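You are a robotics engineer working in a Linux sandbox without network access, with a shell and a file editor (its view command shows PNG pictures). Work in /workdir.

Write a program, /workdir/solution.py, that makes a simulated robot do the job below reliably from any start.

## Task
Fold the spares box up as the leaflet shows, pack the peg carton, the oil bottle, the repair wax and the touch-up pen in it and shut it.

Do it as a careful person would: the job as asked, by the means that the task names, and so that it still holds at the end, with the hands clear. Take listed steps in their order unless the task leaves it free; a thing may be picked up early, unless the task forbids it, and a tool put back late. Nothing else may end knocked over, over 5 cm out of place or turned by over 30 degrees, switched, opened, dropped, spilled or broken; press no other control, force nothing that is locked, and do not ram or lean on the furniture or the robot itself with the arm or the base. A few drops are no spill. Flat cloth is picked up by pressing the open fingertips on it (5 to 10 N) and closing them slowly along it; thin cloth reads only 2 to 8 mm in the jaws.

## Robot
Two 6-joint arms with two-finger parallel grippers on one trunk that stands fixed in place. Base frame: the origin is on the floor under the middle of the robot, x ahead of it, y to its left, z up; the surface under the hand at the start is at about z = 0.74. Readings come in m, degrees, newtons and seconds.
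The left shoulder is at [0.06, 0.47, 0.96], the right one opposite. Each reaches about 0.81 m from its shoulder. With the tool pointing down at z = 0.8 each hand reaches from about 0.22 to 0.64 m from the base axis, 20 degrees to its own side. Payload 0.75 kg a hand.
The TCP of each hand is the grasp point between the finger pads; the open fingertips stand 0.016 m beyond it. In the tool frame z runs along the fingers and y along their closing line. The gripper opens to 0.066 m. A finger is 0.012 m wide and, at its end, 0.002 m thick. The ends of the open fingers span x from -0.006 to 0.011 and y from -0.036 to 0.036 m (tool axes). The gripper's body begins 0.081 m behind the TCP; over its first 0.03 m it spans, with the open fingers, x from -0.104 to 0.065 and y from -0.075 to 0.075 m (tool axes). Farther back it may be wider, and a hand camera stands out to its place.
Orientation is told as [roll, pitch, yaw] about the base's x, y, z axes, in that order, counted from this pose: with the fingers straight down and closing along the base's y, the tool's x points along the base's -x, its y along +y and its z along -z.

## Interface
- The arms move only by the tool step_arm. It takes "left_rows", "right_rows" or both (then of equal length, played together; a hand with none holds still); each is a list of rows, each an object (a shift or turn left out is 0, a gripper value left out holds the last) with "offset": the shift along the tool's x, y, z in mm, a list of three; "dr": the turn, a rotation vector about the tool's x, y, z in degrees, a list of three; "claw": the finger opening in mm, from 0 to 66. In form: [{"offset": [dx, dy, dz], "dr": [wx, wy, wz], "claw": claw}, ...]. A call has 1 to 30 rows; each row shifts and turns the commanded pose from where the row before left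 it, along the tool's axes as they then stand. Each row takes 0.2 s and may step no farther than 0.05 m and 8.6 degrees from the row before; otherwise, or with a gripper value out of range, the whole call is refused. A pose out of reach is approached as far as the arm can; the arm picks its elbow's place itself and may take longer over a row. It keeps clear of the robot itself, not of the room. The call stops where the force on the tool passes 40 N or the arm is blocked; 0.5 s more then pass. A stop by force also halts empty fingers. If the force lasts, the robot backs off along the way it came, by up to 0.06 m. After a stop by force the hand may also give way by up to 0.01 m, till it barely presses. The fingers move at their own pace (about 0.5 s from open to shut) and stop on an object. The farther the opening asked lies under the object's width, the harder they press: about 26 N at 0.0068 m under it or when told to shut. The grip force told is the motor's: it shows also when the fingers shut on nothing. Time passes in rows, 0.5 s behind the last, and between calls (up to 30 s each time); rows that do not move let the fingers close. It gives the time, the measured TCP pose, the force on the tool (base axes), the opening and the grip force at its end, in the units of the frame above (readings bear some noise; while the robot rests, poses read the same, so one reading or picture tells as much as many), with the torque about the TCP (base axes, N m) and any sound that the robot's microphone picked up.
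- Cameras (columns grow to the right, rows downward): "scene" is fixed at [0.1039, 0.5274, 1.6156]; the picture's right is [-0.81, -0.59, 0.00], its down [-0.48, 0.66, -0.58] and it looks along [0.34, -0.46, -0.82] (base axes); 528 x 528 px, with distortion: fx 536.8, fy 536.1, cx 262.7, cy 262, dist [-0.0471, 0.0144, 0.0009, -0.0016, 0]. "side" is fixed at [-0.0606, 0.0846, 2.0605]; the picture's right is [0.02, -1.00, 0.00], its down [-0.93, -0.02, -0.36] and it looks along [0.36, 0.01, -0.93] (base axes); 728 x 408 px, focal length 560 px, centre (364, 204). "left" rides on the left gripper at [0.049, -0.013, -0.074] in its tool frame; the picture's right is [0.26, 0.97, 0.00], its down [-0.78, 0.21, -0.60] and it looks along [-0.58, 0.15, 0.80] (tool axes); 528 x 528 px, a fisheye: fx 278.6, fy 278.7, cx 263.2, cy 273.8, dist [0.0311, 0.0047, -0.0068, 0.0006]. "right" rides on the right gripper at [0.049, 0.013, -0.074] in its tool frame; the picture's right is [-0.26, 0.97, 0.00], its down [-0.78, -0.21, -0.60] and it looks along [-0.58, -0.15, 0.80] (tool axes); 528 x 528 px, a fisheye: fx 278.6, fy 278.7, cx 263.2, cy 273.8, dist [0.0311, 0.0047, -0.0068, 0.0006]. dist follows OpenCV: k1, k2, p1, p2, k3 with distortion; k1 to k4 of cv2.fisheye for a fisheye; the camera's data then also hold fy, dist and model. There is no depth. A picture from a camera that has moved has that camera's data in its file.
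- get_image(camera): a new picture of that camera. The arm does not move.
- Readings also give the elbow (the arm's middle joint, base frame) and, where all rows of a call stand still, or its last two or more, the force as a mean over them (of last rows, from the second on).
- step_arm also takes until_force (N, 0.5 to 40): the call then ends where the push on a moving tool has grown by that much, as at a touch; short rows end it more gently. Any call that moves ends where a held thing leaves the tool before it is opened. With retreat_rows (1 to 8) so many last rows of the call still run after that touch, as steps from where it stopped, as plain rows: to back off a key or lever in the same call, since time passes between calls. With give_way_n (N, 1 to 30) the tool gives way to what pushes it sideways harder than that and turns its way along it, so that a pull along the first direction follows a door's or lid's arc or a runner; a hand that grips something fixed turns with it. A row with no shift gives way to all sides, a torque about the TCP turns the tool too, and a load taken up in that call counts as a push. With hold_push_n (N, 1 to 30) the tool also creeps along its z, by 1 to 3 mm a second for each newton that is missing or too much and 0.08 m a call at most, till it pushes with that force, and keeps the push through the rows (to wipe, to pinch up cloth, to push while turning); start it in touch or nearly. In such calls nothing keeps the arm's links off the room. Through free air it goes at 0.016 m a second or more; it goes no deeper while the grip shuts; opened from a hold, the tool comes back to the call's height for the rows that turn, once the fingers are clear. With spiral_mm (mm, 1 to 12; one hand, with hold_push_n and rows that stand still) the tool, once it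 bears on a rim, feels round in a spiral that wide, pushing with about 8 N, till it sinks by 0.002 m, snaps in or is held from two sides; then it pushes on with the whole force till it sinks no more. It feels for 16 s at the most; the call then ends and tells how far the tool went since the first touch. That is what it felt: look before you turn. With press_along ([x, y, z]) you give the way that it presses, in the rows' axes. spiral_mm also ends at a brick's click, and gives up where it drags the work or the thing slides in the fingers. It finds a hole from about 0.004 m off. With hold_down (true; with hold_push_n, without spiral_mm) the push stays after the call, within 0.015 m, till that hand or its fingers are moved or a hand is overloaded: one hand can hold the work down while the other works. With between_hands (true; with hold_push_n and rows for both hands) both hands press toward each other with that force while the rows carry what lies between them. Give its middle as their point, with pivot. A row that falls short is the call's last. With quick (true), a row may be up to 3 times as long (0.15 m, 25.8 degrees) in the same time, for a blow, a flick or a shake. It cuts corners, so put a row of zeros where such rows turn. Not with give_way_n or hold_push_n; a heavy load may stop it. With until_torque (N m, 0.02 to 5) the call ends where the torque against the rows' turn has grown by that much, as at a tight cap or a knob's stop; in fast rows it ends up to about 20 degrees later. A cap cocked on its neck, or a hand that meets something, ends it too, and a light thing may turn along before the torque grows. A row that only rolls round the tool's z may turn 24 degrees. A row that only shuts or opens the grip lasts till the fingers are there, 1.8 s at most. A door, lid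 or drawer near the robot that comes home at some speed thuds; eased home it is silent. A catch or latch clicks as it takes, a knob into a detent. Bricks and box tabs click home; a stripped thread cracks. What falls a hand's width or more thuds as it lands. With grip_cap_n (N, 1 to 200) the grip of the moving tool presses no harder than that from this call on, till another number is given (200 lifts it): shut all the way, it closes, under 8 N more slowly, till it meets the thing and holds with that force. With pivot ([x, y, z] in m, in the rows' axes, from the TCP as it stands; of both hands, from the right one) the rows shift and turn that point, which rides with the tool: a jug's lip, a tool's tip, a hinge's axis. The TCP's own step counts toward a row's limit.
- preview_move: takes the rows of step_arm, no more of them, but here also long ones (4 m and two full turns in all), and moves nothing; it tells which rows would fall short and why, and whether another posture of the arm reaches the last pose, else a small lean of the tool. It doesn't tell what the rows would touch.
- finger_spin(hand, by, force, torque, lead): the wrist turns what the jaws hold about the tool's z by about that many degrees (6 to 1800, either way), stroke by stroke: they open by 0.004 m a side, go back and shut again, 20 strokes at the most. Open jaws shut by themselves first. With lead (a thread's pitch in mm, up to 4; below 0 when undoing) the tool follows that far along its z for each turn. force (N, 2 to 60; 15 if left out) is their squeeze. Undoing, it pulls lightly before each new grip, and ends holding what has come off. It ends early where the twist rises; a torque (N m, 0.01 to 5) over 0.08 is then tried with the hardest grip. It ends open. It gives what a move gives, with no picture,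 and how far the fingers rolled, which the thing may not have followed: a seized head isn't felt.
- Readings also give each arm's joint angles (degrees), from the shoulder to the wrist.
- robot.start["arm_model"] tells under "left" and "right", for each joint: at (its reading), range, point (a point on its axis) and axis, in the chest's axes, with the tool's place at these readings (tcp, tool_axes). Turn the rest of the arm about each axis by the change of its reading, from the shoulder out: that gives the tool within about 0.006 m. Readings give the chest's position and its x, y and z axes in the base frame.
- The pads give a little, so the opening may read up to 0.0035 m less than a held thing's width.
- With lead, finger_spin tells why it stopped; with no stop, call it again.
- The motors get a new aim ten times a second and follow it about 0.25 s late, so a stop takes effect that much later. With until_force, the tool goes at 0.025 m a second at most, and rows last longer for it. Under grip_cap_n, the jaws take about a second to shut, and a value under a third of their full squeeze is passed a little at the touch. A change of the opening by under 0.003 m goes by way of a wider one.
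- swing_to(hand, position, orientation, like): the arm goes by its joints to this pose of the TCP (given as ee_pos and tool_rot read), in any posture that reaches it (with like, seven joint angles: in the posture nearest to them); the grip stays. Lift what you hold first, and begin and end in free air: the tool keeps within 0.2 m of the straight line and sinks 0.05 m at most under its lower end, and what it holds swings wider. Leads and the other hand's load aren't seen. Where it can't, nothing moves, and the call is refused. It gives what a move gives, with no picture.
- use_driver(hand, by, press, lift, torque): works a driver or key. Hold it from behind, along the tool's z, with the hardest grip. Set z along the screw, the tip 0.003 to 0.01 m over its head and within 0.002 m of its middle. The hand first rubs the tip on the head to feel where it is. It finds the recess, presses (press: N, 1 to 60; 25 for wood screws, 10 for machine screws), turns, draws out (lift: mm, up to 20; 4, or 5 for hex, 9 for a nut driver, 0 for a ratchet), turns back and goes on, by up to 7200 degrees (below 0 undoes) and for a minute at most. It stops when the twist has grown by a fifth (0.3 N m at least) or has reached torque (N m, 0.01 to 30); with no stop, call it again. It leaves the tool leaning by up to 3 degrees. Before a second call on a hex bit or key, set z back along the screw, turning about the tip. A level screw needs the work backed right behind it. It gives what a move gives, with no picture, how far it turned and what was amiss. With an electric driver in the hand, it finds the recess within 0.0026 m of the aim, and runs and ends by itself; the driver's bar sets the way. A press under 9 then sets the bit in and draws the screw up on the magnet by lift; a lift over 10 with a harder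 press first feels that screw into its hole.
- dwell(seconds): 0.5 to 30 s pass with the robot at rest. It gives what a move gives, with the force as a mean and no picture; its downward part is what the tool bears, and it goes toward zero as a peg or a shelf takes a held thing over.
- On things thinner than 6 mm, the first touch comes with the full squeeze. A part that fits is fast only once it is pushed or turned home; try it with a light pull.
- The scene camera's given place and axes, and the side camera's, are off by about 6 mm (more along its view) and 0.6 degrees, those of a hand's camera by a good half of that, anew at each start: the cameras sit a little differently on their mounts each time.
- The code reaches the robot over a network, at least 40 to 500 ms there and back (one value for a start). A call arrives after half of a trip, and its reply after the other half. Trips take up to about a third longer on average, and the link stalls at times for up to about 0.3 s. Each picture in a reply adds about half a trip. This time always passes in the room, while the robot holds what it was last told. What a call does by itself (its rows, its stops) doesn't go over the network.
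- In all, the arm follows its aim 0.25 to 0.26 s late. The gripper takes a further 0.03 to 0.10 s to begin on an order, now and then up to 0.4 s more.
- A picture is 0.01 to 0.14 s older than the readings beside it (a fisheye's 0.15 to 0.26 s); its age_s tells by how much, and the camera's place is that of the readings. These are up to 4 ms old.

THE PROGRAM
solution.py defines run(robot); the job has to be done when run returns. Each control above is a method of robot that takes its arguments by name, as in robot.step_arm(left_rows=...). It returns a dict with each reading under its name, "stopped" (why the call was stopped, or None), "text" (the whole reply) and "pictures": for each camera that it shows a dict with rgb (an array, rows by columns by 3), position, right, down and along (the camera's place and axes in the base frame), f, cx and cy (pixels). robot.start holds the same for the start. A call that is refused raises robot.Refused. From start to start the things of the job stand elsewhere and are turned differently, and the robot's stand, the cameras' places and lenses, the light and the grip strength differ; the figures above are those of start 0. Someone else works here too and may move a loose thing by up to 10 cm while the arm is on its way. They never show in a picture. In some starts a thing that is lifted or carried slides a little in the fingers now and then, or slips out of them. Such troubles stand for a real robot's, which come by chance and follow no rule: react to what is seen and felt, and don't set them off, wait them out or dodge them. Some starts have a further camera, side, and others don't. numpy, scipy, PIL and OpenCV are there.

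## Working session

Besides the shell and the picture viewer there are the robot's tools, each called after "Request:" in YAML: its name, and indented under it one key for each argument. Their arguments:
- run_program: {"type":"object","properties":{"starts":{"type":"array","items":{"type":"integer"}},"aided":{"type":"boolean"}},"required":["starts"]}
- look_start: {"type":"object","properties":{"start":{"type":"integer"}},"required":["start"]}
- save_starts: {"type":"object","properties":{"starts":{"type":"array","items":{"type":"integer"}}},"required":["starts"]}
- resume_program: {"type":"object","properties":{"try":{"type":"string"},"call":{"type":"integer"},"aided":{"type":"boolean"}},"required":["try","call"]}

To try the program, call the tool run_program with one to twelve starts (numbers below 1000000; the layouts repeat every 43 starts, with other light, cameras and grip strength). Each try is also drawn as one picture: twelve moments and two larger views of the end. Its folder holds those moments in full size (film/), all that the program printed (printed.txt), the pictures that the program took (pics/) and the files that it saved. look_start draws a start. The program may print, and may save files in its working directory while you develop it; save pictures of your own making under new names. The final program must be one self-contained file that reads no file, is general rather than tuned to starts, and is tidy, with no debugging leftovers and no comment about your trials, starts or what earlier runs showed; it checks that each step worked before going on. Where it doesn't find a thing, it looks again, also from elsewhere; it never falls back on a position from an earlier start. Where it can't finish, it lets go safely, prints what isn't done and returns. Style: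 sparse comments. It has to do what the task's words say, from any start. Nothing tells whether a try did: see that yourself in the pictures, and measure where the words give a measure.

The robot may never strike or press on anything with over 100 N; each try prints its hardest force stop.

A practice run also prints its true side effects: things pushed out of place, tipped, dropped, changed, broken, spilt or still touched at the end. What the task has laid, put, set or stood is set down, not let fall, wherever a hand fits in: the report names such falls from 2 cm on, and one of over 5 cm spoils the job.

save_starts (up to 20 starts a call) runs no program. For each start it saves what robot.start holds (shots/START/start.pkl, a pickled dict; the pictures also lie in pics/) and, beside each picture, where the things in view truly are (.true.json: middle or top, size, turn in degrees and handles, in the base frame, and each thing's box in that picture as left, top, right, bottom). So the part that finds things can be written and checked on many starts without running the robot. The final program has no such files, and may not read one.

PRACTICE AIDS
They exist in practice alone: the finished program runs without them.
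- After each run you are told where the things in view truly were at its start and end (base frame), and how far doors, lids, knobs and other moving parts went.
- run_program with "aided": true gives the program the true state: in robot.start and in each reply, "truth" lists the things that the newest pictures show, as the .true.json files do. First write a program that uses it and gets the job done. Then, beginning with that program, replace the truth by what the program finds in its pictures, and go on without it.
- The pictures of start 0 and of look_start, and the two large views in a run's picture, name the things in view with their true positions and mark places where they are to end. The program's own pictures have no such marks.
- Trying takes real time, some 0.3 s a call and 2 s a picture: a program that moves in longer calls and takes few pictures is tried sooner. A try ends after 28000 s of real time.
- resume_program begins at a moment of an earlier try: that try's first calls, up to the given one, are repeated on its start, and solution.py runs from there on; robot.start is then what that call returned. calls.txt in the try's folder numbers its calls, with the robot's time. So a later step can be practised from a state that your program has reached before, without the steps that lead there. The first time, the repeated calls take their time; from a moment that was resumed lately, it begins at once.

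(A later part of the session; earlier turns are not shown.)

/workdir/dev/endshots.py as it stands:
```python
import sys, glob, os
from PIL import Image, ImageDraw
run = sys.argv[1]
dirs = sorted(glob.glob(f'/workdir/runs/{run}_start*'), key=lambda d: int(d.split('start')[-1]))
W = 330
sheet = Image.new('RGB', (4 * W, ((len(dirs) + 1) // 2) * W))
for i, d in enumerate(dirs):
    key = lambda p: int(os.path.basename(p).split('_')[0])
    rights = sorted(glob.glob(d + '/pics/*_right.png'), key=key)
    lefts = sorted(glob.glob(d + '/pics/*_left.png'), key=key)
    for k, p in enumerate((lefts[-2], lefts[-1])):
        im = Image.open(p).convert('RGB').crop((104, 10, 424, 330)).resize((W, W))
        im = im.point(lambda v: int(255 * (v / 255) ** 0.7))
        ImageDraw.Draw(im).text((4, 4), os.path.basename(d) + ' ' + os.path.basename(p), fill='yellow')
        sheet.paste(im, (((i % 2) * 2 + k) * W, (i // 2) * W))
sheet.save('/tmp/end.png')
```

Request:
run_program:
  starts: [73,86,87,88,89,90,91,92]

```text
start 73: the program ran to its end; ended at 1398 s after 733 calls; force stops 0; side effects: none; picture: runs/068_start73/film.png
truly, at the start (base frame, m): spares box middle [0.36, -0.202, 0.741], turned 173.0 degrees; peg carton middle [0.366, 0.051, 0.753], turned 177.0 degrees; spares box inside top [0.36, -0.203, 0.743], turned 173.0 degrees; oil bottle middle [0.436, 0.13, 0.753], turned 43.0 degrees; repair wax middle [0.233, 0.066, 0.751], turned -93.0 degrees; touch-up pen middle [0.511, 0.033, 0.748], turned -33.0 degrees; screw-in leg middle [0.26, 0.225, 0.789], turned -90.0 degrees; screw-in leg middle [0.35, 0.225, 0.789], turned -90.0 degrees; screw-in leg middle [0.26, 0.312, 0.789], turned -90.0 degrees; spares box right side middle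 [0.245, -0.188, 0.741], turned to 0.0 degrees (shut 90.0, open 0.0); screw-in leg middle [0.35, 0.312, 0.789], turned -90.0 degrees; spares box front wall middle [0.372, -0.102, 0.741], turned to -0.0 degrees (shut 90.0, open 0.0); spares box right front ear middle [0.258, -0.086, 0.741], turned to -0.0 degrees (shut 90.0, open 0.0); spares box wall top middle [0.375, -0.075, 0.741], turned to -0.0 degrees (shut 90.0, open 0.0); spares box inner wall middle [0.379, -0.048, 0.741], turned to 0.0 degrees (shut 90.0, open 0.0); spares box back wall middle [0.348, -0.302, 0.741], turned to -0.0 degrees (shut 90.0, open 0.0)
truly, at the end (base frame, m): spares box middle [0.396, -0.085, 0.741], turned -162.0 degrees; peg carton middle [0.396, -0.061, 0.756], turned 107.0 degrees; spares box inside top [0.397, -0.087, 0.743], turned -162.0 degrees; oil bottle middle [0.349, -0.102, 0.756], turned 113.0 degrees; repair wax middle [0.415, -0.129, 0.754], turned -3.0 degrees; touch-up pen middle [0.448, -0.072, 0.751], turned -72.0 degrees; spares box wall top middle [0.374, -0.015, 0.79], turned to 84.7 degrees (shut 90.0, open 0.0); spares box back wall middle [0.42, -0.159, 0.766], turned to 87.6 degrees (shut 90.0, open 0.0); spares box front wall middle [0.373, -0.012, 0.766], turned to 89.4 degrees (shut 90.0, open 0.0); spares box lid flap middle [0.377, -0.023, 0.77], turned to 87.2 degrees (shut 90.0, open 0.0); spares box inner wall middle [0.375, -0.019, 0.767], turned to 94.4 degrees (shut 90.0, open 0.0); spares box right back ear middle [0.357, -0.174, 0.766], turned to 91.6 degrees (shut 90.0, open 0.0); screw-in leg middle [0.35, 0.225, 0.789], turned -90.0 degrees; spares box left back ear middle [0.48, -0.135, 0.765], turned to 90.9 degrees (shut 90.0, open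 0.0); spares box lid middle [0.399, -0.092, 0.789], turned to 92.5 degrees (shut 90.0, open 0.0); screw-in leg middle [0.26, 0.225, 0.789], turned -90.0 degrees
truly, parts that move: spares box right side turns from 90 (shut) to 0 (open) degrees: 0 at the start, 0 to 146.1 on the way, 89.7 at the end; spares box front wall turns from 90 (shut) to 0 (open) degrees: -0 at the start, -0.1 to 90.5 on the way, 89.4 at the end; spares box right front ear turns from 90 (shut) to 0 (open) degrees: -0 at the start, -27.9 to 154.2 on the way, 89.6 at the end; spares box wall top turns from 90 (shut) to 0 (open) degrees: -0 at the start, -0.1 to 97.3 on the way, 84.7 at the end; spares box inner wall turns from 90 (shut) to 0 (open) degrees: 0 at the start, 0 to 106 on the way, 94.4 at the end; spares box back wall turns from 90 (shut) to 0 (open) degrees: -0 at the start, -1.3 to 90.8 on the way, 87.6 at the end; spares box right back ear turns from 90 (shut) to 0 (open) degrees: 0 at the start, -27.9 to 172 on the way, 91.6 at the end; spares box left back ear turns from 90 (shut) to 0 (open) degrees: 0 at the start, -16.7 to 170.1 on the way, 90.9 at the end
ease_side: the hands have no room side by side
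The box is folded, packed and shut.

start 86: the program ran to its end; ended at 1304 s after 721 calls; force stops 0; side effects: none; picture: runs/068_start86/film.png
truly, at the start (base frame, m): spares box middle [0.433, 0.044, 0.741], turned 166.0 degrees; peg carton middle [0.334, 0.288, 0.753], turned -97.0 degrees; spares box inside top [0.433, 0.042, 0.743], turned 166.0 degrees; oil bottle middle [0.425, 0.281, 0.753], turned -155.0 degrees; repair wax middle [0.241, 0.292, 0.751], turned -103.0 degrees; touch-up pen middle [0.543, 0.294, 0.748], turned 3.0 degrees; screw-in leg middle [0.35, 0.375, 0.789], turned -90.0 degrees; screw-in leg middle [0.26, 0.375, 0.789], turned -90.0 degrees; screw-in leg middle [0.35, 0.462, 0.789], turned -90.0 degrees; screw-in leg middle [0.26, 0.462, 0.789], turned -90.0 degrees; orange locking pin middle [0.44, 0.415, 0.759], turned -90.0 degrees; orange locking pin middle [0.44, 0.465, 0.759], turned -90.0 degrees; orange locking pin middle [0.49, 0.415, 0.759], turned -90.0 degrees; spares box right back ear middle [0.297, -0.025, 0.741], turned to 0.0 degrees (shut 90.0, open 0.0); spares box right side middle [0.321, 0.072, 0.741], turned to 0.0 degrees (shut 90.0, open 0.0); orange locking pin middle [0.49, 0.465, 0.759], turned -90.0 degrees
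truly, at the end (base frame, m): spares box middle [0.385, -0.059, 0.741], turned -163.0 degrees; peg carton middle [0.383, -0.033, 0.756], turned 108.0 degrees; spares box inside top [0.385, -0.06, 0.743], turned -163.0 degrees; oil bottle middle [0.332, -0.07, 0.756], turned -65.0 degrees; repair wax middle [0.403, -0.097, 0.754], turned 46.0 degrees; touch-up pen middle [0.436, -0.042, 0.751], turned -72.0 degrees; spares box wall top middle [0.363, 0.011, 0.79], turned to 82.5 degrees (shut 90.0, open 0.0); spares box back wall middle [0.408, -0.133, 0.766], turned to 87.6 degrees (shut 90.0, open 0.0); spares box front wall middle [0.362, 0.014, 0.766], turned to 89.4 degrees (shut 90.0, open 0.0); spares box inner wall middle [0.364, 0.008, 0.767], turned to 96.6 degrees (shut 90.0, open 0.0); spares box lid flap middle [0.365, 0.003, 0.767], turned to 86.1 degrees (shut 90.0, open 0.0); spares box right back ear middle [0.345, -0.148, 0.766], turned to 90.9 degrees (shut 90.0, open 0.0); spares box left back ear middle [0.468, -0.109, 0.766], turned to 90.0 degrees (shut 90.0, open 0.0); spares box lid middle [0.387, -0.066, 0.788], turned to 93.6 degrees (shut 90.0, open 0.0); spares box right lid wing middle [0.304, -0.089, 0.77], turned to 93.3 degrees (shut 90.0, open 0.0); spares box left lid wing middle [0.468, -0.037, 0.77], turned to 94.0 degrees (shut 90.0, open 0.0)
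truly, parts that move: spares box right back ear turns from 90 (shut) to 0 (open) degrees: 0 at the start, -20.3 to 172 on the way, 90.9 at the end; spares box right side turns from 90 (shut) to 0 (open) degrees: 0 at the start, 0 to 143.3 on the way, 89.7 at the end; spares box lid flap turns from 90 (shut) to 0 (open) degrees: 0 at the start, -11.7 to 139 on the way, 86.1 at the end; spares box lid turns from 90 (shut) to 0 (open) degrees: 0 at the start, -5.4 to 93.6 on the way, 93.6 at the end; spares box right lid wing turns from 90 (shut) to 0 (open) degrees: 0 at the start, 0 to 162 on the way, 93.3 at the end; spares box back wall turns from 90 (shut) to 0 (open) degrees: -0 at the start, -1.2 to 91.2 on the way, 87.6 at the end; spares box left back ear turns from 90 (shut) to 0 (open) degrees: 0 at the start, -19.9 to 168.9 on the way, 90 at the end; spares box left lid wing turns from 90 (shut) to 0 (open) degrees: 0 at the start, 0 to 164 on the way, 94 at the end
fold_ear: the hands have no room side by side
crease_rim: stopped in row 1 (left hand): the held thing left the tool; the commanded pose is now the measured one
pack: stopped in row 11 (left hand): the held thing left the tool; the commanded pose is now the measured one
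The box is folded, packed and shut.

start 87: the program ran to its end; ended at 1538 s after 680 calls; force stops 0; side effects: none; picture: runs/068_start87/film.png
truly, at the start (base frame, m): spares box middle [0.346, -0.169, 0.741], turned -167.0 degrees; peg carton middle [0.408, 0.113, 0.753], turned 9.0 degrees; spares box inside top [0.347, -0.171, 0.743], turned -167.0 degrees; oil bottle middle [0.491, 0.175, 0.753], turned 101.0 degrees; repair wax middle [0.286, 0.081, 0.751], turned 158.0 degrees; touch-up pen middle [0.492, 0.009, 0.748], turned -6.0 degrees; spares box back wall middle [0.37, -0.267, 0.741], turned to -0.0 degrees (shut 90.0, open 0.0); spares box left side middle [0.459, -0.142, 0.741], turned to 0.0 degrees (shut 90.0, open 0.0); spares box right side middle [0.234, -0.196, 0.741], turned to 0.0 degrees (shut 90.0, open 0.0); spares box left back ear middle [0.482, -0.24, 0.741], turned to 0.0 degrees (shut 90.0, open 0.0); spares box right back ear middle [0.257, -0.294, 0.741], turned to 0.0 degrees (shut 90.0, open 0.0); spares box lid middle [0.392, -0.36, 0.741], turned to 0.0 degrees (shut 90.0, open 0.0); spares box front wall middle [0.323, -0.071, 0.741], turned to -0.0 degrees (shut 90.0, open 0.0); screw-in leg middle [0.26, 0.225, 0.789], turned -90.0 degrees; spares box wall top middle [0.316, -0.045, 0.741], turned to -0.0 degrees (shut 90.0, open 0.0); screw-in leg middle [0.35, 0.225, 0.789], turned -90.0 degrees
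truly, at the end (base frame, m): spares box middle [0.39, -0.064, 0.741], turned -163.0 degrees; peg carton middle [0.393, -0.042, 0.756], turned 107.0 degrees; spares box inside top [0.39, -0.066, 0.743], turned -163.0 degrees; oil bottle middle [0.341, -0.073, 0.756], turned -72.0 degrees; repair wax middle [0.406, -0.102, 0.754], turned -31.0 degrees; touch-up pen middle [0.442, -0.051, 0.751], turned -77.0 degrees; spares box wall top middle [0.368, 0.006, 0.79], turned to 84.7 degrees (shut 90.0, open 0.0); screw-in leg middle [0.35, 0.225, 0.789], turned -90.0 degrees; spares box lid flap middle [0.371, -0.001, 0.773], turned to 88.9 degrees (shut 90.0, open 0.0); spares box back wall middle [0.412, -0.138, 0.766], turned to 88.1 degrees (shut 90.0, open 0.0); spares box front wall middle [0.368, 0.01, 0.766], turned to 89.4 degrees (shut 90.0, open 0.0); spares box inner wall middle [0.37, 0.003, 0.767], turned to 94.4 degrees (shut 90.0, open 0.0); screw-in leg middle [0.26, 0.225, 0.789], turned -90.0 degrees; spares box right back ear middle [0.348, -0.15, 0.766], turned to 96.2 degrees (shut 90.0, open 0.0); spares box left back ear middle [0.472, -0.113, 0.766], turned to 96.1 degrees (shut 90.0, open 0.0); spares box lid middle [0.392, -0.07, 0.791], turned to 90.8 degrees (shut 90.0, open 0.0)
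truly, parts that move: spares box back wall turns from 90 (shut) to 0 (open) degrees: -0 at the start, -1.3 to 91 on the way, 88.1 at the end; spares box left side turns from 90 (shut) to 0 (open) degrees: 0 at the start, 0 to 141.5 on the way, 89.9 at the end; spares box right side turns from 90 (shut) to 0 (open) degrees: 0 at the start, 0 to 143.1 on the way, 89.9 at the end; spares box left back ear turns from 90 (shut) to 0 (open) degrees: 0 at the start, -14.5 to 170.6 on the way, 96.1 at the end; spares box right back ear turns from 90 (shut) to 0 (open) degrees: 0 at the start, -19.6 to 172 on the way, 96.2 at the end; spares box lid turns from 90 (shut) to 0 (open) degrees: 0 at the start, -10.4 to 92.5 on the way, 90.8 at the end; spares box front wall turns from 90 (shut) to 0 (open) degrees: -0 at the start, -0.1 to 90.5 on the way, 89.4 at the end; spares box wall top turns from 90 (shut) to 0 (open) degrees: -0 at the start, -0.2 to 97.3 on the way, 84.7 at the end
The box is folded, packed and shut.

start 88: the program ran to its end; ended at 1369 s after 759 calls; force stops 0; side effects: none; picture: runs/068_start88/film.png
truly, at the start (base frame, m): spares box middle [0.384, -0.178, 0.741], turned 157.0 degrees; peg carton middle [0.346, 0.083, 0.753], turned 144.0 degrees; spares box inside top [0.383, -0.18, 0.743], turned 157.0 degrees; oil bottle middle [0.438, 0.096, 0.753], turned -104.0 degrees; repair wax middle [0.243, 0.076, 0.751], turned -85.0 degrees; touch-up pen middle [0.539, 0.018, 0.748], turned -28.0 degrees; screw-in leg middle [0.35, 0.175, 0.789], turned -90.0 degrees; screw-in leg middle [0.35, 0.262, 0.789], turned -90.0 degrees; screw-in leg middle [0.26, 0.175, 0.789], turned -90.0 degrees; orange locking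 pin middle [0.44, 0.215, 0.759], turned -90.0 degrees; screw-in leg middle [0.26, 0.262, 0.789], turned -90.0 degrees; orange locking pin middle [0.44, 0.265, 0.759], turned -90.0 degrees; orange locking pin middle [0.49, 0.215, 0.759], turned -90.0 degrees; orange locking pin middle [0.49, 0.265, 0.759], turned -90.0 degrees; spares box inner wall middle [0.446, -0.036, 0.741], turned to 0.0 degrees (shut 90.0, open 0.0); spares box right front ear middle [0.319, -0.039, 0.741], turned to -0.0 degrees (shut 90.0, open 0.0)
truly, at the end (base frame, m): spares box middle [0.399, -0.086, 0.741], turned -165.0 degrees; peg carton middle [0.403, -0.067, 0.756], turned -74.0 degrees; spares box inside top [0.399, -0.088, 0.743], turned -165.0 degrees; oil bottle middle [0.353, -0.094, 0.756], turned -75.0 degrees; repair wax middle [0.418, -0.132, 0.754], turned 49.0 degrees; touch-up pen middle [0.452, -0.07, 0.751], turned 107.0 degrees; screw-in leg middle [0.35, 0.175, 0.789], turned -90.0 degrees; spares box wall top middle [0.38, -0.015, 0.79], turned to 85.2 degrees (shut 90.0, open 0.0); screw-in leg middle [0.26, 0.175, 0.789], turned -90.0 degrees; spares box back wall middle [0.419, -0.161, 0.766], turned to 87.6 degrees (shut 90.0, open 0.0); spares box front wall middle [0.379, -0.012, 0.766], turned to 89.4 degrees (shut 90.0, open 0.0); spares box inner wall middle [0.381, -0.019, 0.766], turned to 94.0 degrees (shut 90.0, open 0.0); spares box lid flap middle [0.382, -0.023, 0.763], turned to 84.7 degrees (shut 90.0, open 0.0); spares box right back ear middle [0.356, -0.173, 0.766], turned to 90.1 degrees (shut 90.0, open 0.0); spares box left back ear middle [0.481, -0.14, 0.766], turned to 90.1 degrees (shut 90.0, open 0.0); spares box lid middle [0.401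, -0.093, 0.786], turned to 95.0 degrees (shut 90.0, open 0.0)
truly, parts that move: spares box inner wall turns from 90 (shut) to 0 (open) degrees: 0 at the start, 0 to 105.9 on the way, 94 at the end; spares box right front ear turns from 90 (shut) to 0 (open) degrees: -0 at the start, -18.7 to 155 on the way, 89.6 at the end; spares box back wall turns from 90 (shut) to 0 (open) degrees: -0 at the start, -1.3 to 90.8 on the way, 87.6 at the end; spares box right back ear turns from 90 (shut) to 0 (open) degrees: 0 at the start, -18.7 to 172 on the way, 90.1 at the end; spares box front wall turns from 90 (shut) to 0 (open) degrees: -0 at the start, -0.1 to 90.5 on the way, 89.4 at the end; spares box wall top turns from 90 (shut) to 0 (open) degrees: -0 at the start, -0.1 to 97.8 on the way, 85.2 at the end; spares box left side turns from 90 (shut) to 0 (open) degrees: 0 at the start, 0 to 141.3 on the way, 89.7 at the end; spares box left back ear turns from 90 (shut) to 0 (open) degrees: 0 at the start, -14 to 169.6 on the way, 90.1 at the end
fold_ear: the hands have no room side by side
raise_front: the hands have no room side by side
The box is folded, packed and shut.

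start 89: the program ran to its end; ended at 1422 s after 676 calls; force stops 0; side effects: none; picture: runs/068_start89/film.png
truly, at the start (base frame, m): spares box middle [0.357, -0.166, 0.741], turned -160.0 degrees; peg carton middle [0.413, 0.121, 0.753], turned -91.0 degrees; spares box inside top [0.358, -0.168, 0.743], turned -160.0 degrees; oil bottle middle [0.433, 0.217, 0.753], turned 89.0 degrees; repair wax middle [0.258, 0.146, 0.751], turned -136.0 degrees; touch-up pen middle [0.568, 0.195, 0.748], turned -84.0 degrees; spares box front wall middle [0.323, -0.071, 0.741], turned to -0.0 degrees (shut 90.0, open 0.0); spares box wall top middle [0.314, -0.046, 0.741], turned to -0.0 degrees (shut 90.0, open 0.0); spares box inner wall middle [0.305, -0.02, 0.741], turned to 0.0 degrees (shut 90.0, open 0.0); spares box left front ear middle [0.432, -0.031, 0.741], turned to -0.0 degrees (shut 90.0, open 0.0); spares box right front ear middle [0.214, -0.109, 0.741], turned to -0.0 degrees (shut 90.0, open 0.0); spares box left side middle [0.466, -0.128, 0.741], turned to 0.0 degrees (shut 90.0, open 0.0); screw-in leg middle [0.35, 0.325, 0.789], turned -90.0 degrees; spares box right side middle [0.248, -0.205, 0.741], turned to 0.0 degrees (shut 90.0, open 0.0); screw-in leg middle [0.26, 0.325, 0.789], turned -90.0 degrees; spares box back wall middle [0.391, -0.261, 0.741], turned to -0.0 degrees (shut 90.0, open 0.0)
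truly, at the end (base frame, m): spares box middle [0.39, -0.088, 0.741], turned -164.0 degrees; peg carton middle [0.394, -0.07, 0.756], turned -74.0 degrees; spares box inside top [0.391, -0.089, 0.743], turned -164.0 degrees; oil bottle middle [0.344, -0.103, 0.756], turned 109.0 degrees; repair wax middle [0.405, -0.132, 0.754], turned 17.0 degrees; touch-up pen middle [0.444, -0.075, 0.751], turned -72.0 degrees; spares box wall top middle [0.37, -0.017, 0.79], turned to 85.8 degrees (shut 90.0, open 0.0); spares box lid flap middle [0.372, -0.025, 0.771], turned to 88.5 degrees (shut 90.0, open 0.0); spares box front wall middle [0.369, -0.014, 0.766], turned to 89.4 degrees (shut 90.0, open 0.0); spares box back wall middle [0.411, -0.162, 0.766], turned to 88.1 degrees (shut 90.0, open 0.0); spares box inner wall middle [0.371, -0.021, 0.766], turned to 93.3 degrees (shut 90.0, open 0.0); spares box right back ear middle [0.347, -0.173, 0.765], turned to 96.2 degrees (shut 90.0, open 0.0); spares box left back ear middle [0.472, -0.138, 0.765], turned to 96.2 degrees (shut 90.0, open 0.0); spares box lid middle [0.392, -0.094, 0.79], turned to 91.2 degrees (shut 90.0, open 0.0); spares box right lid wing middle [0.308, -0.114, 0.772], turned to 93.3 degrees (shut 90.0, open 0.0); spares box right side middle [0.302, -0.113, 0.766], turned to 89.9 degrees (shut 90.0, open 0.0)
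truly, parts that move: spares box front wall turns from 90 (shut) to 0 (open) degrees: -0 at the start, -0.1 to 90.5 on the way, 89.4 at the end; spares box wall top turns from 90 (shut) to 0 (open) degrees: -0 at the start, -0.1 to 97.3 on the way, 85.8 at the end; spares box inner wall turns from 90 (shut) to 0 (open) degrees: 0 at the start, 0 to 108.2 on the way, 93.3 at the end; spares box left front ear turns from 90 (shut) to 0 (open) degrees: -0 at the start, -13.5 to 135.7 on the way, 89.6 at the end; spares box right front ear turns from 90 (shut) to 0 (open) degrees: -0 at the start, -16.6 to 150.4 on the way, 89.6 at the end; spares box left side turns from 90 (shut) to 0 (open) degrees: 0 at the start, 0 to 141 on the way, 89.9 at the end; spares box right side turns from 90 (shut) to 0 (open) degrees: 0 at the start, 0 to 142 on the way, 89.9 at the end; spares box back wall turns from 90 (shut) to 0 (open) degrees: -0 at the start, -1.2 to 91.4 on the way, 88.1 at the end
The box is folded, packed and shut.

start 90: the program ran to its end; ended at 1454 s after 694 calls; force stops 0; side effects: none; picture: runs/068_start90/film.png
truly, at the start (base frame, m): spares box middle [0.444, -0.164, 0.741], turned 166.0 degrees; peg carton middle [0.346, 0.128, 0.753], turned -77.0 degrees; spares box inside top [0.444, -0.166, 0.743], turned 166.0 degrees; oil bottle middle [0.484, 0.097, 0.753], turned -141.0 degrees; repair wax middle [0.294, 0.034, 0.751], turned -177.0 degrees; touch-up pen middle [0.588, 0.195, 0.748], turned -2.0 degrees; screw-in leg middle [0.4, 0.225, 0.789], turned -90.0 degrees; screw-in leg middle [0.31, 0.225, 0.789], turned -90.0 degrees; screw-in leg middle [0.4, 0.312, 0.789], turned -90.0 degrees; screw-in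 leg middle [0.31, 0.312, 0.789], turned -90.0 degrees; orange locking pin middle [0.49, 0.265, 0.759], turned -90.0 degrees; orange locking pin middle [0.49, 0.315, 0.759], turned -90.0 degrees; orange locking pin middle [0.54, 0.265, 0.759], turned -90.0 degrees; orange locking pin middle [0.54, 0.315, 0.759], turned -90.0 degrees; spares box right front ear middle [0.357, -0.037, 0.741], turned to -0.0 degrees (shut 90.0, open 0.0); spares box inner wall middle [0.482, -0.014, 0.741], turned to 0.0 degrees (shut 90.0, open 0.0)
truly, at the end (base frame, m): spares box middle [0.393, -0.077, 0.741], turned -162.0 degrees; peg carton middle [0.395, -0.057, 0.756], turned 107.0 degrees; spares box inside top [0.394, -0.078, 0.743], turned -162.0 degrees; oil bottle middle [0.345, -0.088, 0.756], turned 109.0 degrees; repair wax middle [0.412, -0.119, 0.754], turned -61.0 degrees; touch-up pen middle [0.445, -0.061, 0.751], turned -71.0 degrees; spares box wall top middle [0.371, -0.007, 0.79], turned to 84.1 degrees (shut 90.0, open 0.0); spares box back wall middle [0.417, -0.15, 0.766], turned to 88.2 degrees (shut 90.0, open 0.0); spares box front wall middle [0.37, -0.003, 0.766], turned to 89.4 degrees (shut 90.0, open 0.0); spares box inner wall middle [0.372, -0.01, 0.767], turned to 95.0 degrees (shut 90.0, open 0.0); spares box lid flap middle [0.373, -0.014, 0.768], turned to 87.3 degrees (shut 90.0, open 0.0); screw-in leg middle [0.31, 0.225, 0.789], turned -90.0 degrees; spares box right back ear middle [0.353, -0.163, 0.766], turned to 95.8 degrees (shut 90.0, open 0.0); screw-in leg middle [0.4, 0.225, 0.789], turned -90.0 degrees; spares box left back ear middle [0.476, -0.124, 0.766], turned to 95.8 degrees (shut 90.0, open 0.0); spares box lid middle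 [0.395, -0.083, 0.789], turned to 92.6 degrees (shut 90.0, open 0.0)
truly, parts that move: spares box right front ear turns from 90 (shut) to 0 (open) degrees: -0 at the start, -16.3 to 154.3 on the way, 89.6 at the end; spares box inner wall turns from 90 (shut) to 0 (open) degrees: 0 at the start, 0 to 107.8 on the way, 95 at the end; spares box right back ear turns from 90 (shut) to 0 (open) degrees: 0 at the start, -16.3 to 172 on the way, 95.8 at the end; spares box back wall turns from 90 (shut) to 0 (open) degrees: -0 at the start, -1.3 to 91.2 on the way, 88.2 at the end; spares box right lid wing turns from 90 (shut) to 0 (open) degrees: 0 at the start, 0 to 160.5 on the way, 93.2 at the end; spares box lid turns from 90 (shut) to 0 (open) degrees: 0 at the start, -4.6 to 94 on the way, 92.6 at the end; spares box right side turns from 90 (shut) to 0 (open) degrees: 0 at the start, 0 to 141.8 on the way, 89.9 at the end; spares box front wall turns from 90 (shut) to 0 (open) degrees: -0 at the start, -0.1 to 90.5 on the way, 89.4 at the end
fold_ear: the hands have no room side by side
The box is folded, packed and shut.

start 91: the program ran to its end; ended at 1256 s after 699 calls; force stops 0; side effects: none; picture: runs/068_start91/film.png
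truly, at the start (base frame, m): spares box middle [0.312, -0.01, 0.741], turned 166.0 degrees; peg carton middle [0.377, 0.283, 0.753], turned -82.0 degrees; spares box inside top [0.311, -0.011, 0.743], turned 166.0 degrees; oil bottle middle [0.541, 0.202, 0.753], turned 85.0 degrees; repair wax middle [0.248, 0.286, 0.751], turned -57.0 degrees; touch-up pen middle [0.531, 0.326, 0.748], turned 31.0 degrees; spares box right side middle [0.199, 0.018, 0.741], turned to 0.0 degrees (shut 90.0, open 0.0); spares box back wall middle [0.288, -0.108, 0.741], turned to -0.0 degrees (shut 90.0, open 0.0); screw-in leg middle [0.35, 0.375, 0.789], turned -90.0 degrees; spares box front wall middle [0.336, 0.088, 0.741], turned to -0.0 degrees (shut 90.0, open 0.0); screw-in leg middle [0.26, 0.375, 0.789], turned -90.0 degrees; spares box right back ear middle [0.176, -0.08, 0.741], turned to 0.0 degrees (shut 90.0, open 0.0); spares box wall top middle [0.342, 0.115, 0.741], turned to -0.0 degrees (shut 90.0, open 0.0); spares box left side middle [0.424, -0.037, 0.741], turned to 0.0 degrees (shut 90.0, open 0.0); spares box right front ear middle [0.224, 0.117, 0.741], turned to -0.0 degrees (shut 90.0, open 0.0); screw-in leg middle [0.35, 0.462, 0.789], turned -90.0 degrees
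truly, at the end (base frame, m): spares box middle [0.4, -0.088, 0.741], turned -163.0 degrees; peg carton middle [0.4, -0.063, 0.756], turned 106.0 degrees; spares box inside top [0.4, -0.089, 0.743], turned -163.0 degrees; oil bottle middle [0.352, -0.1, 0.756], turned 109.0 degrees; repair wax middle [0.417, -0.127, 0.754], turned 97.0 degrees; touch-up pen middle [0.449, -0.075, 0.751], turned -76.0 degrees; spares box wall top middle [0.378, -0.017, 0.79], turned to 83.5 degrees (shut 90.0, open 0.0); spares box back wall middle [0.422, -0.162, 0.766], turned to 87.7 degrees (shut 90.0, open 0.0); spares box front wall middle [0.377, -0.014, 0.766], turned to 89.4 degrees (shut 90.0, open 0.0); spares box inner wall middle [0.379, -0.021, 0.767], turned to 95.6 degrees (shut 90.0, open 0.0); spares box lid flap middle [0.381, -0.025, 0.768], turned to 86.8 degrees (shut 90.0, open 0.0); spares box right back ear middle [0.358, -0.176, 0.766], turned to 92.0 degrees (shut 90.0, open 0.0); spares box left back ear middle [0.482, -0.138, 0.766], turned to 91.9 degrees (shut 90.0, open 0.0); spares box lid middle [0.402, -0.094, 0.789], turned to 92.9 degrees (shut 90.0, open 0.0); spares box right lid wing middle [0.319, -0.116, 0.77], turned to 94.5 degrees (shut 90.0, open 0.0); spares box left lid wing middle [0.483, -0.067, 0.77], turned to 93.7 degrees (shut 90.0, open 0.0)
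truly, parts that move: spares box right side turns from 90 (shut) to 0 (open) degrees: 0 at the start, 0 to 141.4 on the way, 89.7 at the end; spares box back wall turns from 90 (shut) to 0 (open) degrees: -0 at the start, -1.2 to 91 on the way, 87.7 at the end; spares box front wall turns from 90 (shut) to 0 (open) degrees: -0 at the start, -0.1 to 90.5 on the way, 89.4 at the end; spares box right back ear turns from 90 (shut) to 0 (open) degrees: 0 at the start, -14.5 to 172 on the way, 92 at the end; spares box wall top turns from 90 (shut) to 0 (open) degrees: -0 at the start, -0.1 to 97.3 on the way, 83.5 at the end; spares box left side turns from 90 (shut) to 0 (open) degrees: 0 at the start, 0 to 141.6 on the way, 89.6 at the end; spares box right front ear turns from 90 (shut) to 0 (open) degrees: -0 at the start, -14.6 to 151.2 on the way, 89.6 at the end; spares box left lid wing turns from 90 (shut) to 0 (open) degrees: 0 at the start, 0 to 162.9 on the way, 93.7 at the end
The box is folded, packed and shut.

start 92: the program ran to its end; ended at 1462 s after 772 calls; force stops 0; side effects: none; picture: runs/068_start92/film.png
truly, at the start (base frame, m): spares box middle [0.372, -0.041, 0.741], turned 150.0 degrees; peg carton middle [0.467, 0.196, 0.753], turned 142.0 degrees; spares box inside top [0.371, -0.042, 0.743], turned 150.0 degrees; oil bottle middle [0.479, 0.311, 0.753], turned -92.0 degrees; repair wax middle [0.373, 0.272, 0.751], turned -6.0 degrees; touch-up pen middle [0.579, 0.225, 0.748], turned -53.0 degrees; screw-in leg middle [0.4, 0.375, 0.789], turned -90.0 degrees; screw-in leg middle [0.4, 0.462, 0.789], turned -90.0 degrees; screw-in leg middle [0.31, 0.375, 0.789], turned -90.0 degrees; screw-in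 leg middle [0.31, 0.462, 0.789], turned -90.0 degrees; spares box right side middle [0.272, 0.017, 0.741], turned to 0.0 degrees (shut 90.0, open 0.0); spares box right back ear middle [0.222, -0.07, 0.741], turned to 0.0 degrees (shut 90.0, open 0.0); orange locking pin middle [0.49, 0.415, 0.759], turned -90.0 degrees; spares box back wall middle [0.322, -0.128, 0.741], turned to -0.0 degrees (shut 90.0, open 0.0); orange locking pin middle [0.49, 0.465, 0.759], turned -90.0 degrees; orange locking pin middle [0.54, 0.415, 0.759], turned -90.0 degrees
truly, at the end (base frame, m): spares box middle [0.392, -0.077, 0.741], turned -164.0 degrees; peg carton middle [0.393, -0.055, 0.756], turned -74.0 degrees; spares box inside top [0.392, -0.079, 0.743], turned -164.0 degrees; oil bottle middle [0.343, -0.085, 0.756], turned 107.0 degrees; repair wax middle [0.409, -0.124, 0.754], turned 145.0 degrees; touch-up pen middle [0.441, -0.062, 0.751], turned -73.0 degrees; spares box wall top middle [0.371, -0.007, 0.79], turned to 83.8 degrees (shut 90.0, open 0.0); spares box back wall middle [0.413, -0.152, 0.766], turned to 87.7 degrees (shut 90.0, open 0.0); spares box front wall middle [0.37, -0.004, 0.766], turned to 89.4 degrees (shut 90.0, open 0.0); spares box inner wall middle [0.372, -0.011, 0.767], turned to 95.3 degrees (shut 90.0, open 0.0); spares box lid flap middle [0.373, -0.015, 0.764], turned to 85.1 degrees (shut 90.0, open 0.0); spares box right back ear middle [0.35, -0.165, 0.766], turned to 91.1 degrees (shut 90.0, open 0.0); spares box left back ear middle [0.473, -0.129, 0.765], turned to 91.2 degrees (shut 90.0, open 0.0); spares box lid middle [0.393, -0.084, 0.787], turned to 94.7 degrees (shut 90.0, open 0.0); spares box right lid wing middle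 [0.31, -0.106, 0.768], turned to 92.1 degrees (shut 90.0, open 0.0); spares box right side middle [0.304, -0.103, 0.766], turned to 89.7 degrees (shut 90.0, open 0.0)
truly, parts that move: spares box right side turns from 90 (shut) to 0 (open) degrees: 0 at the start, 0 to 140.5 on the way, 89.7 at the end; spares box right back ear turns from 90 (shut) to 0 (open) degrees: 0 at the start, -12.5 to 172 on the way, 91.1 at the end; spares box back wall turns from 90 (shut) to 0 (open) degrees: -0 at the start, -1.2 to 90.8 on the way, 87.7 at the end; spares box left lid wing turns from 90 (shut) to 0 (open) degrees: 0 at the start, 0 to 161.1 on the way, 93.4 at the end; spares box lid turns from 90 (shut) to 0 (open) degrees: -0 at the start, -4.5 to 94.9 on the way, 94.7 at the end; spares box left back ear turns from 90 (shut) to 0 (open) degrees: 0 at the start, -15.6 to 168.5 on the way, 91.2 at the end; spares box lid flap turns from 90 (shut) to 0 (open) degrees: 0 at the start, -17.2 to 138.4 on the way, 85.1 at the end; spares box left side turns from 90 (shut) to 0 (open) degrees: 0 at the start, 0 to 141.8 on the way, 90.9 at the end
fold_ear: the hands have no room side by side
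The box is folded, packed and shut.
```

```bash
cd /workdir && export OMP_NUM_THREADS=1 OPENBLAS_NUM_THREADS=1 && python3 dev/endshots.py 068
```

```text
(no output)
```

View /tmp/end.png

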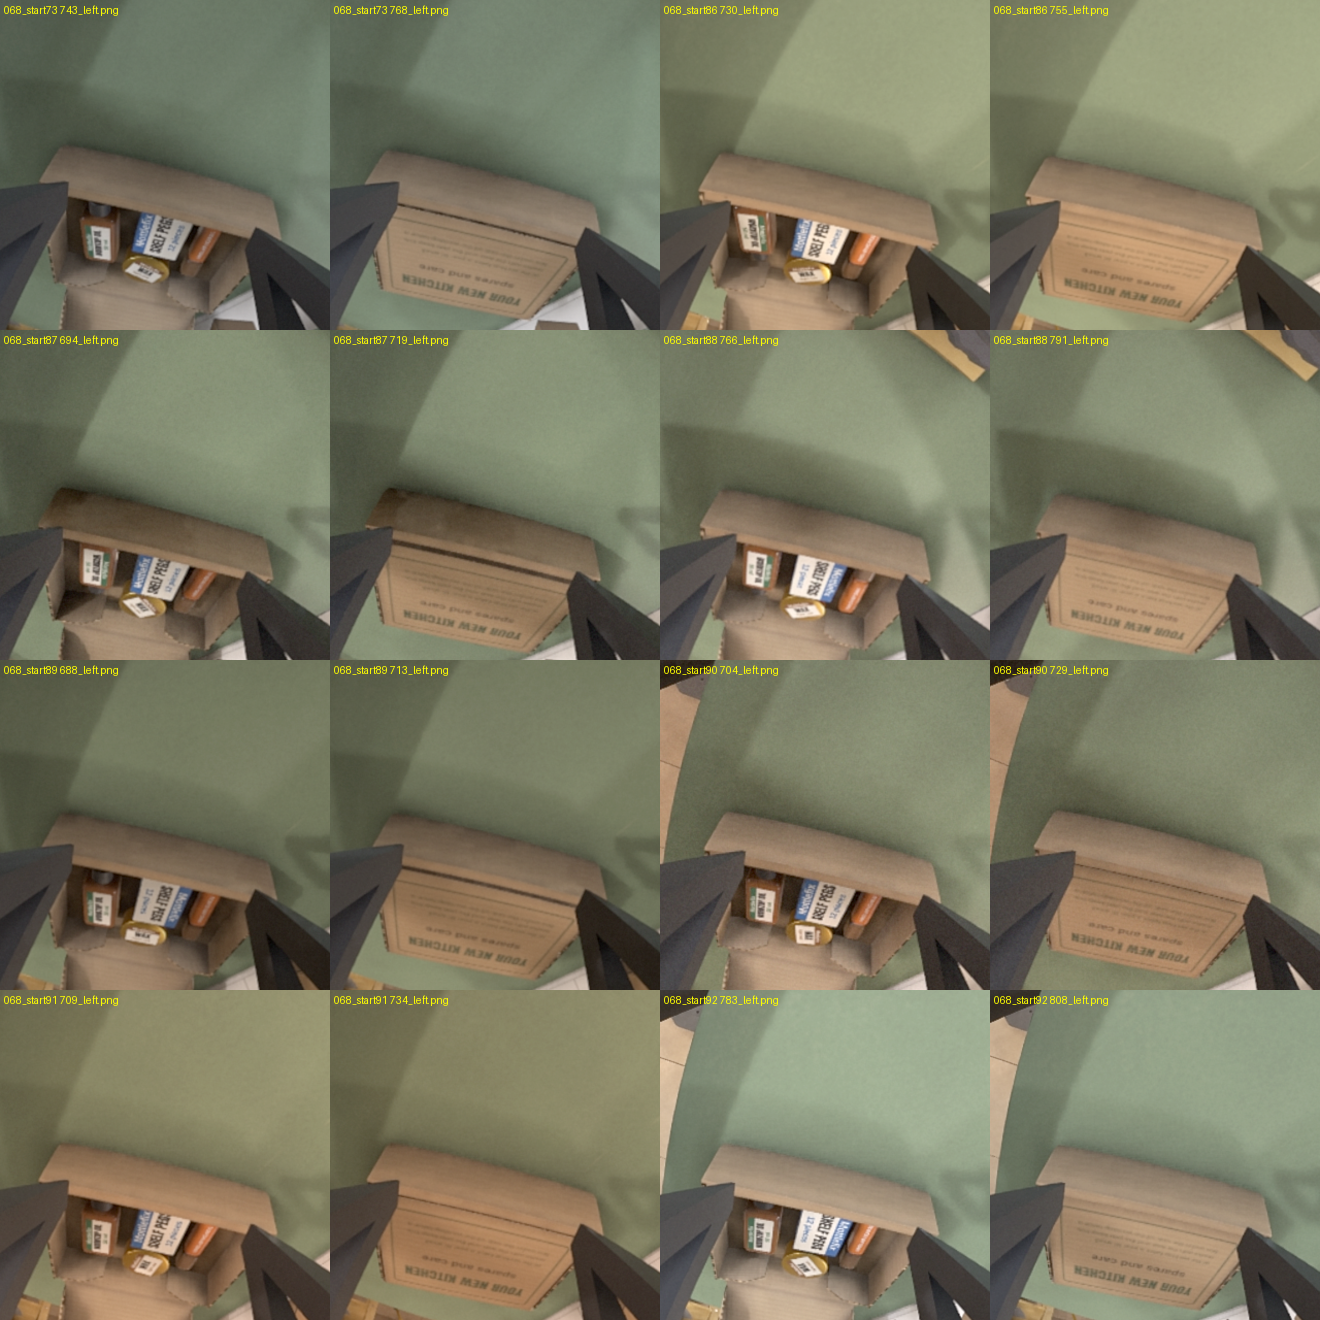

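View /workdir/runs/067_start40/film.png

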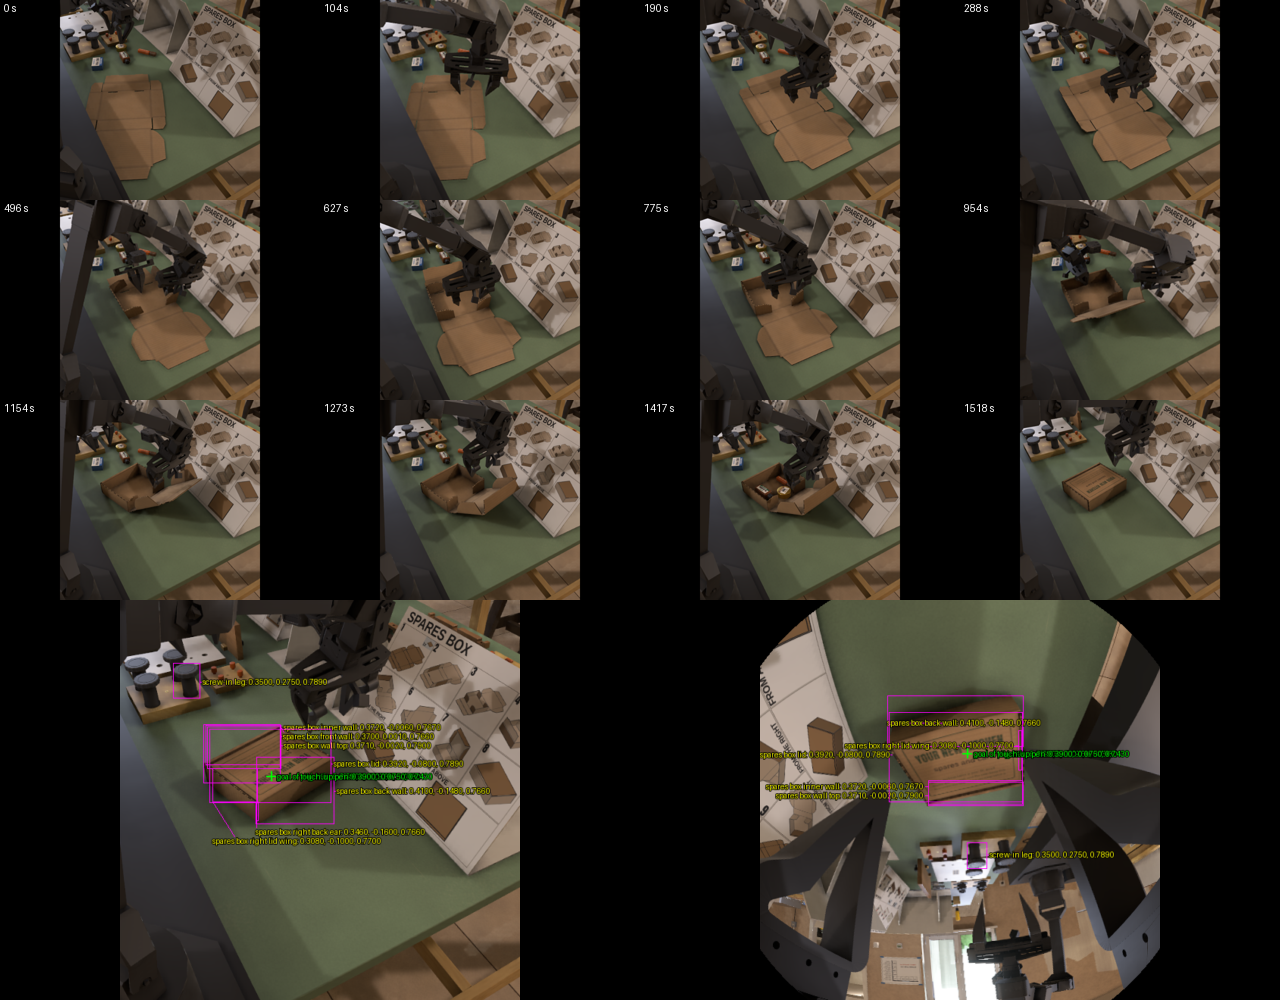

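```bash
cd /workdir && grep -n "#" solution.py | head -60; grep -n "open(\|print(\|import " solution.py
```

```text
71:# The box's frame, in mm: x to the far side wall, y to the front wall, z up from the table.
195:# The parts of each spare, with their colours. The very first colour tells it from other things.
567:        # The table serves as the reference for colour cast and brightness.
827:                heights[part] = np.minimum(2 * depth[part], 0.27)  # a leaflet, leaning back
1318:            # Under a lighter squeeze the fingers stroke the tabs down into their slots.
1434:        # The flap has to spring back against the wall before its edge comes down to the spares.
1441:# Where the hands look from: x, y, z, lean, tilt, spin.
1451:# The carton comes last: the fingers that set it down push its neighbours toward free room.
2:import itertools
3:from contextlib import suppress
4:from dataclasses import dataclass, replace
5:from functools import partial
7:import cv2
8:import numpy as np
9:from scipy import ndimage
10:from scipy.spatial import ConvexHull, cKDTree
11:from scipy.spatial.transform import Rotation
1679:            print(f'{action.__name__}: {failure}')
1814:                print(f'The {arm.name} hand is not clear: {failure}')
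1824:        print('The box is folded, packed and shut.')
1826:        print(f'Stopped: {failure}. Not done:', ', '.join(step.__name__.replace('_', ' ') for step in steps))
```

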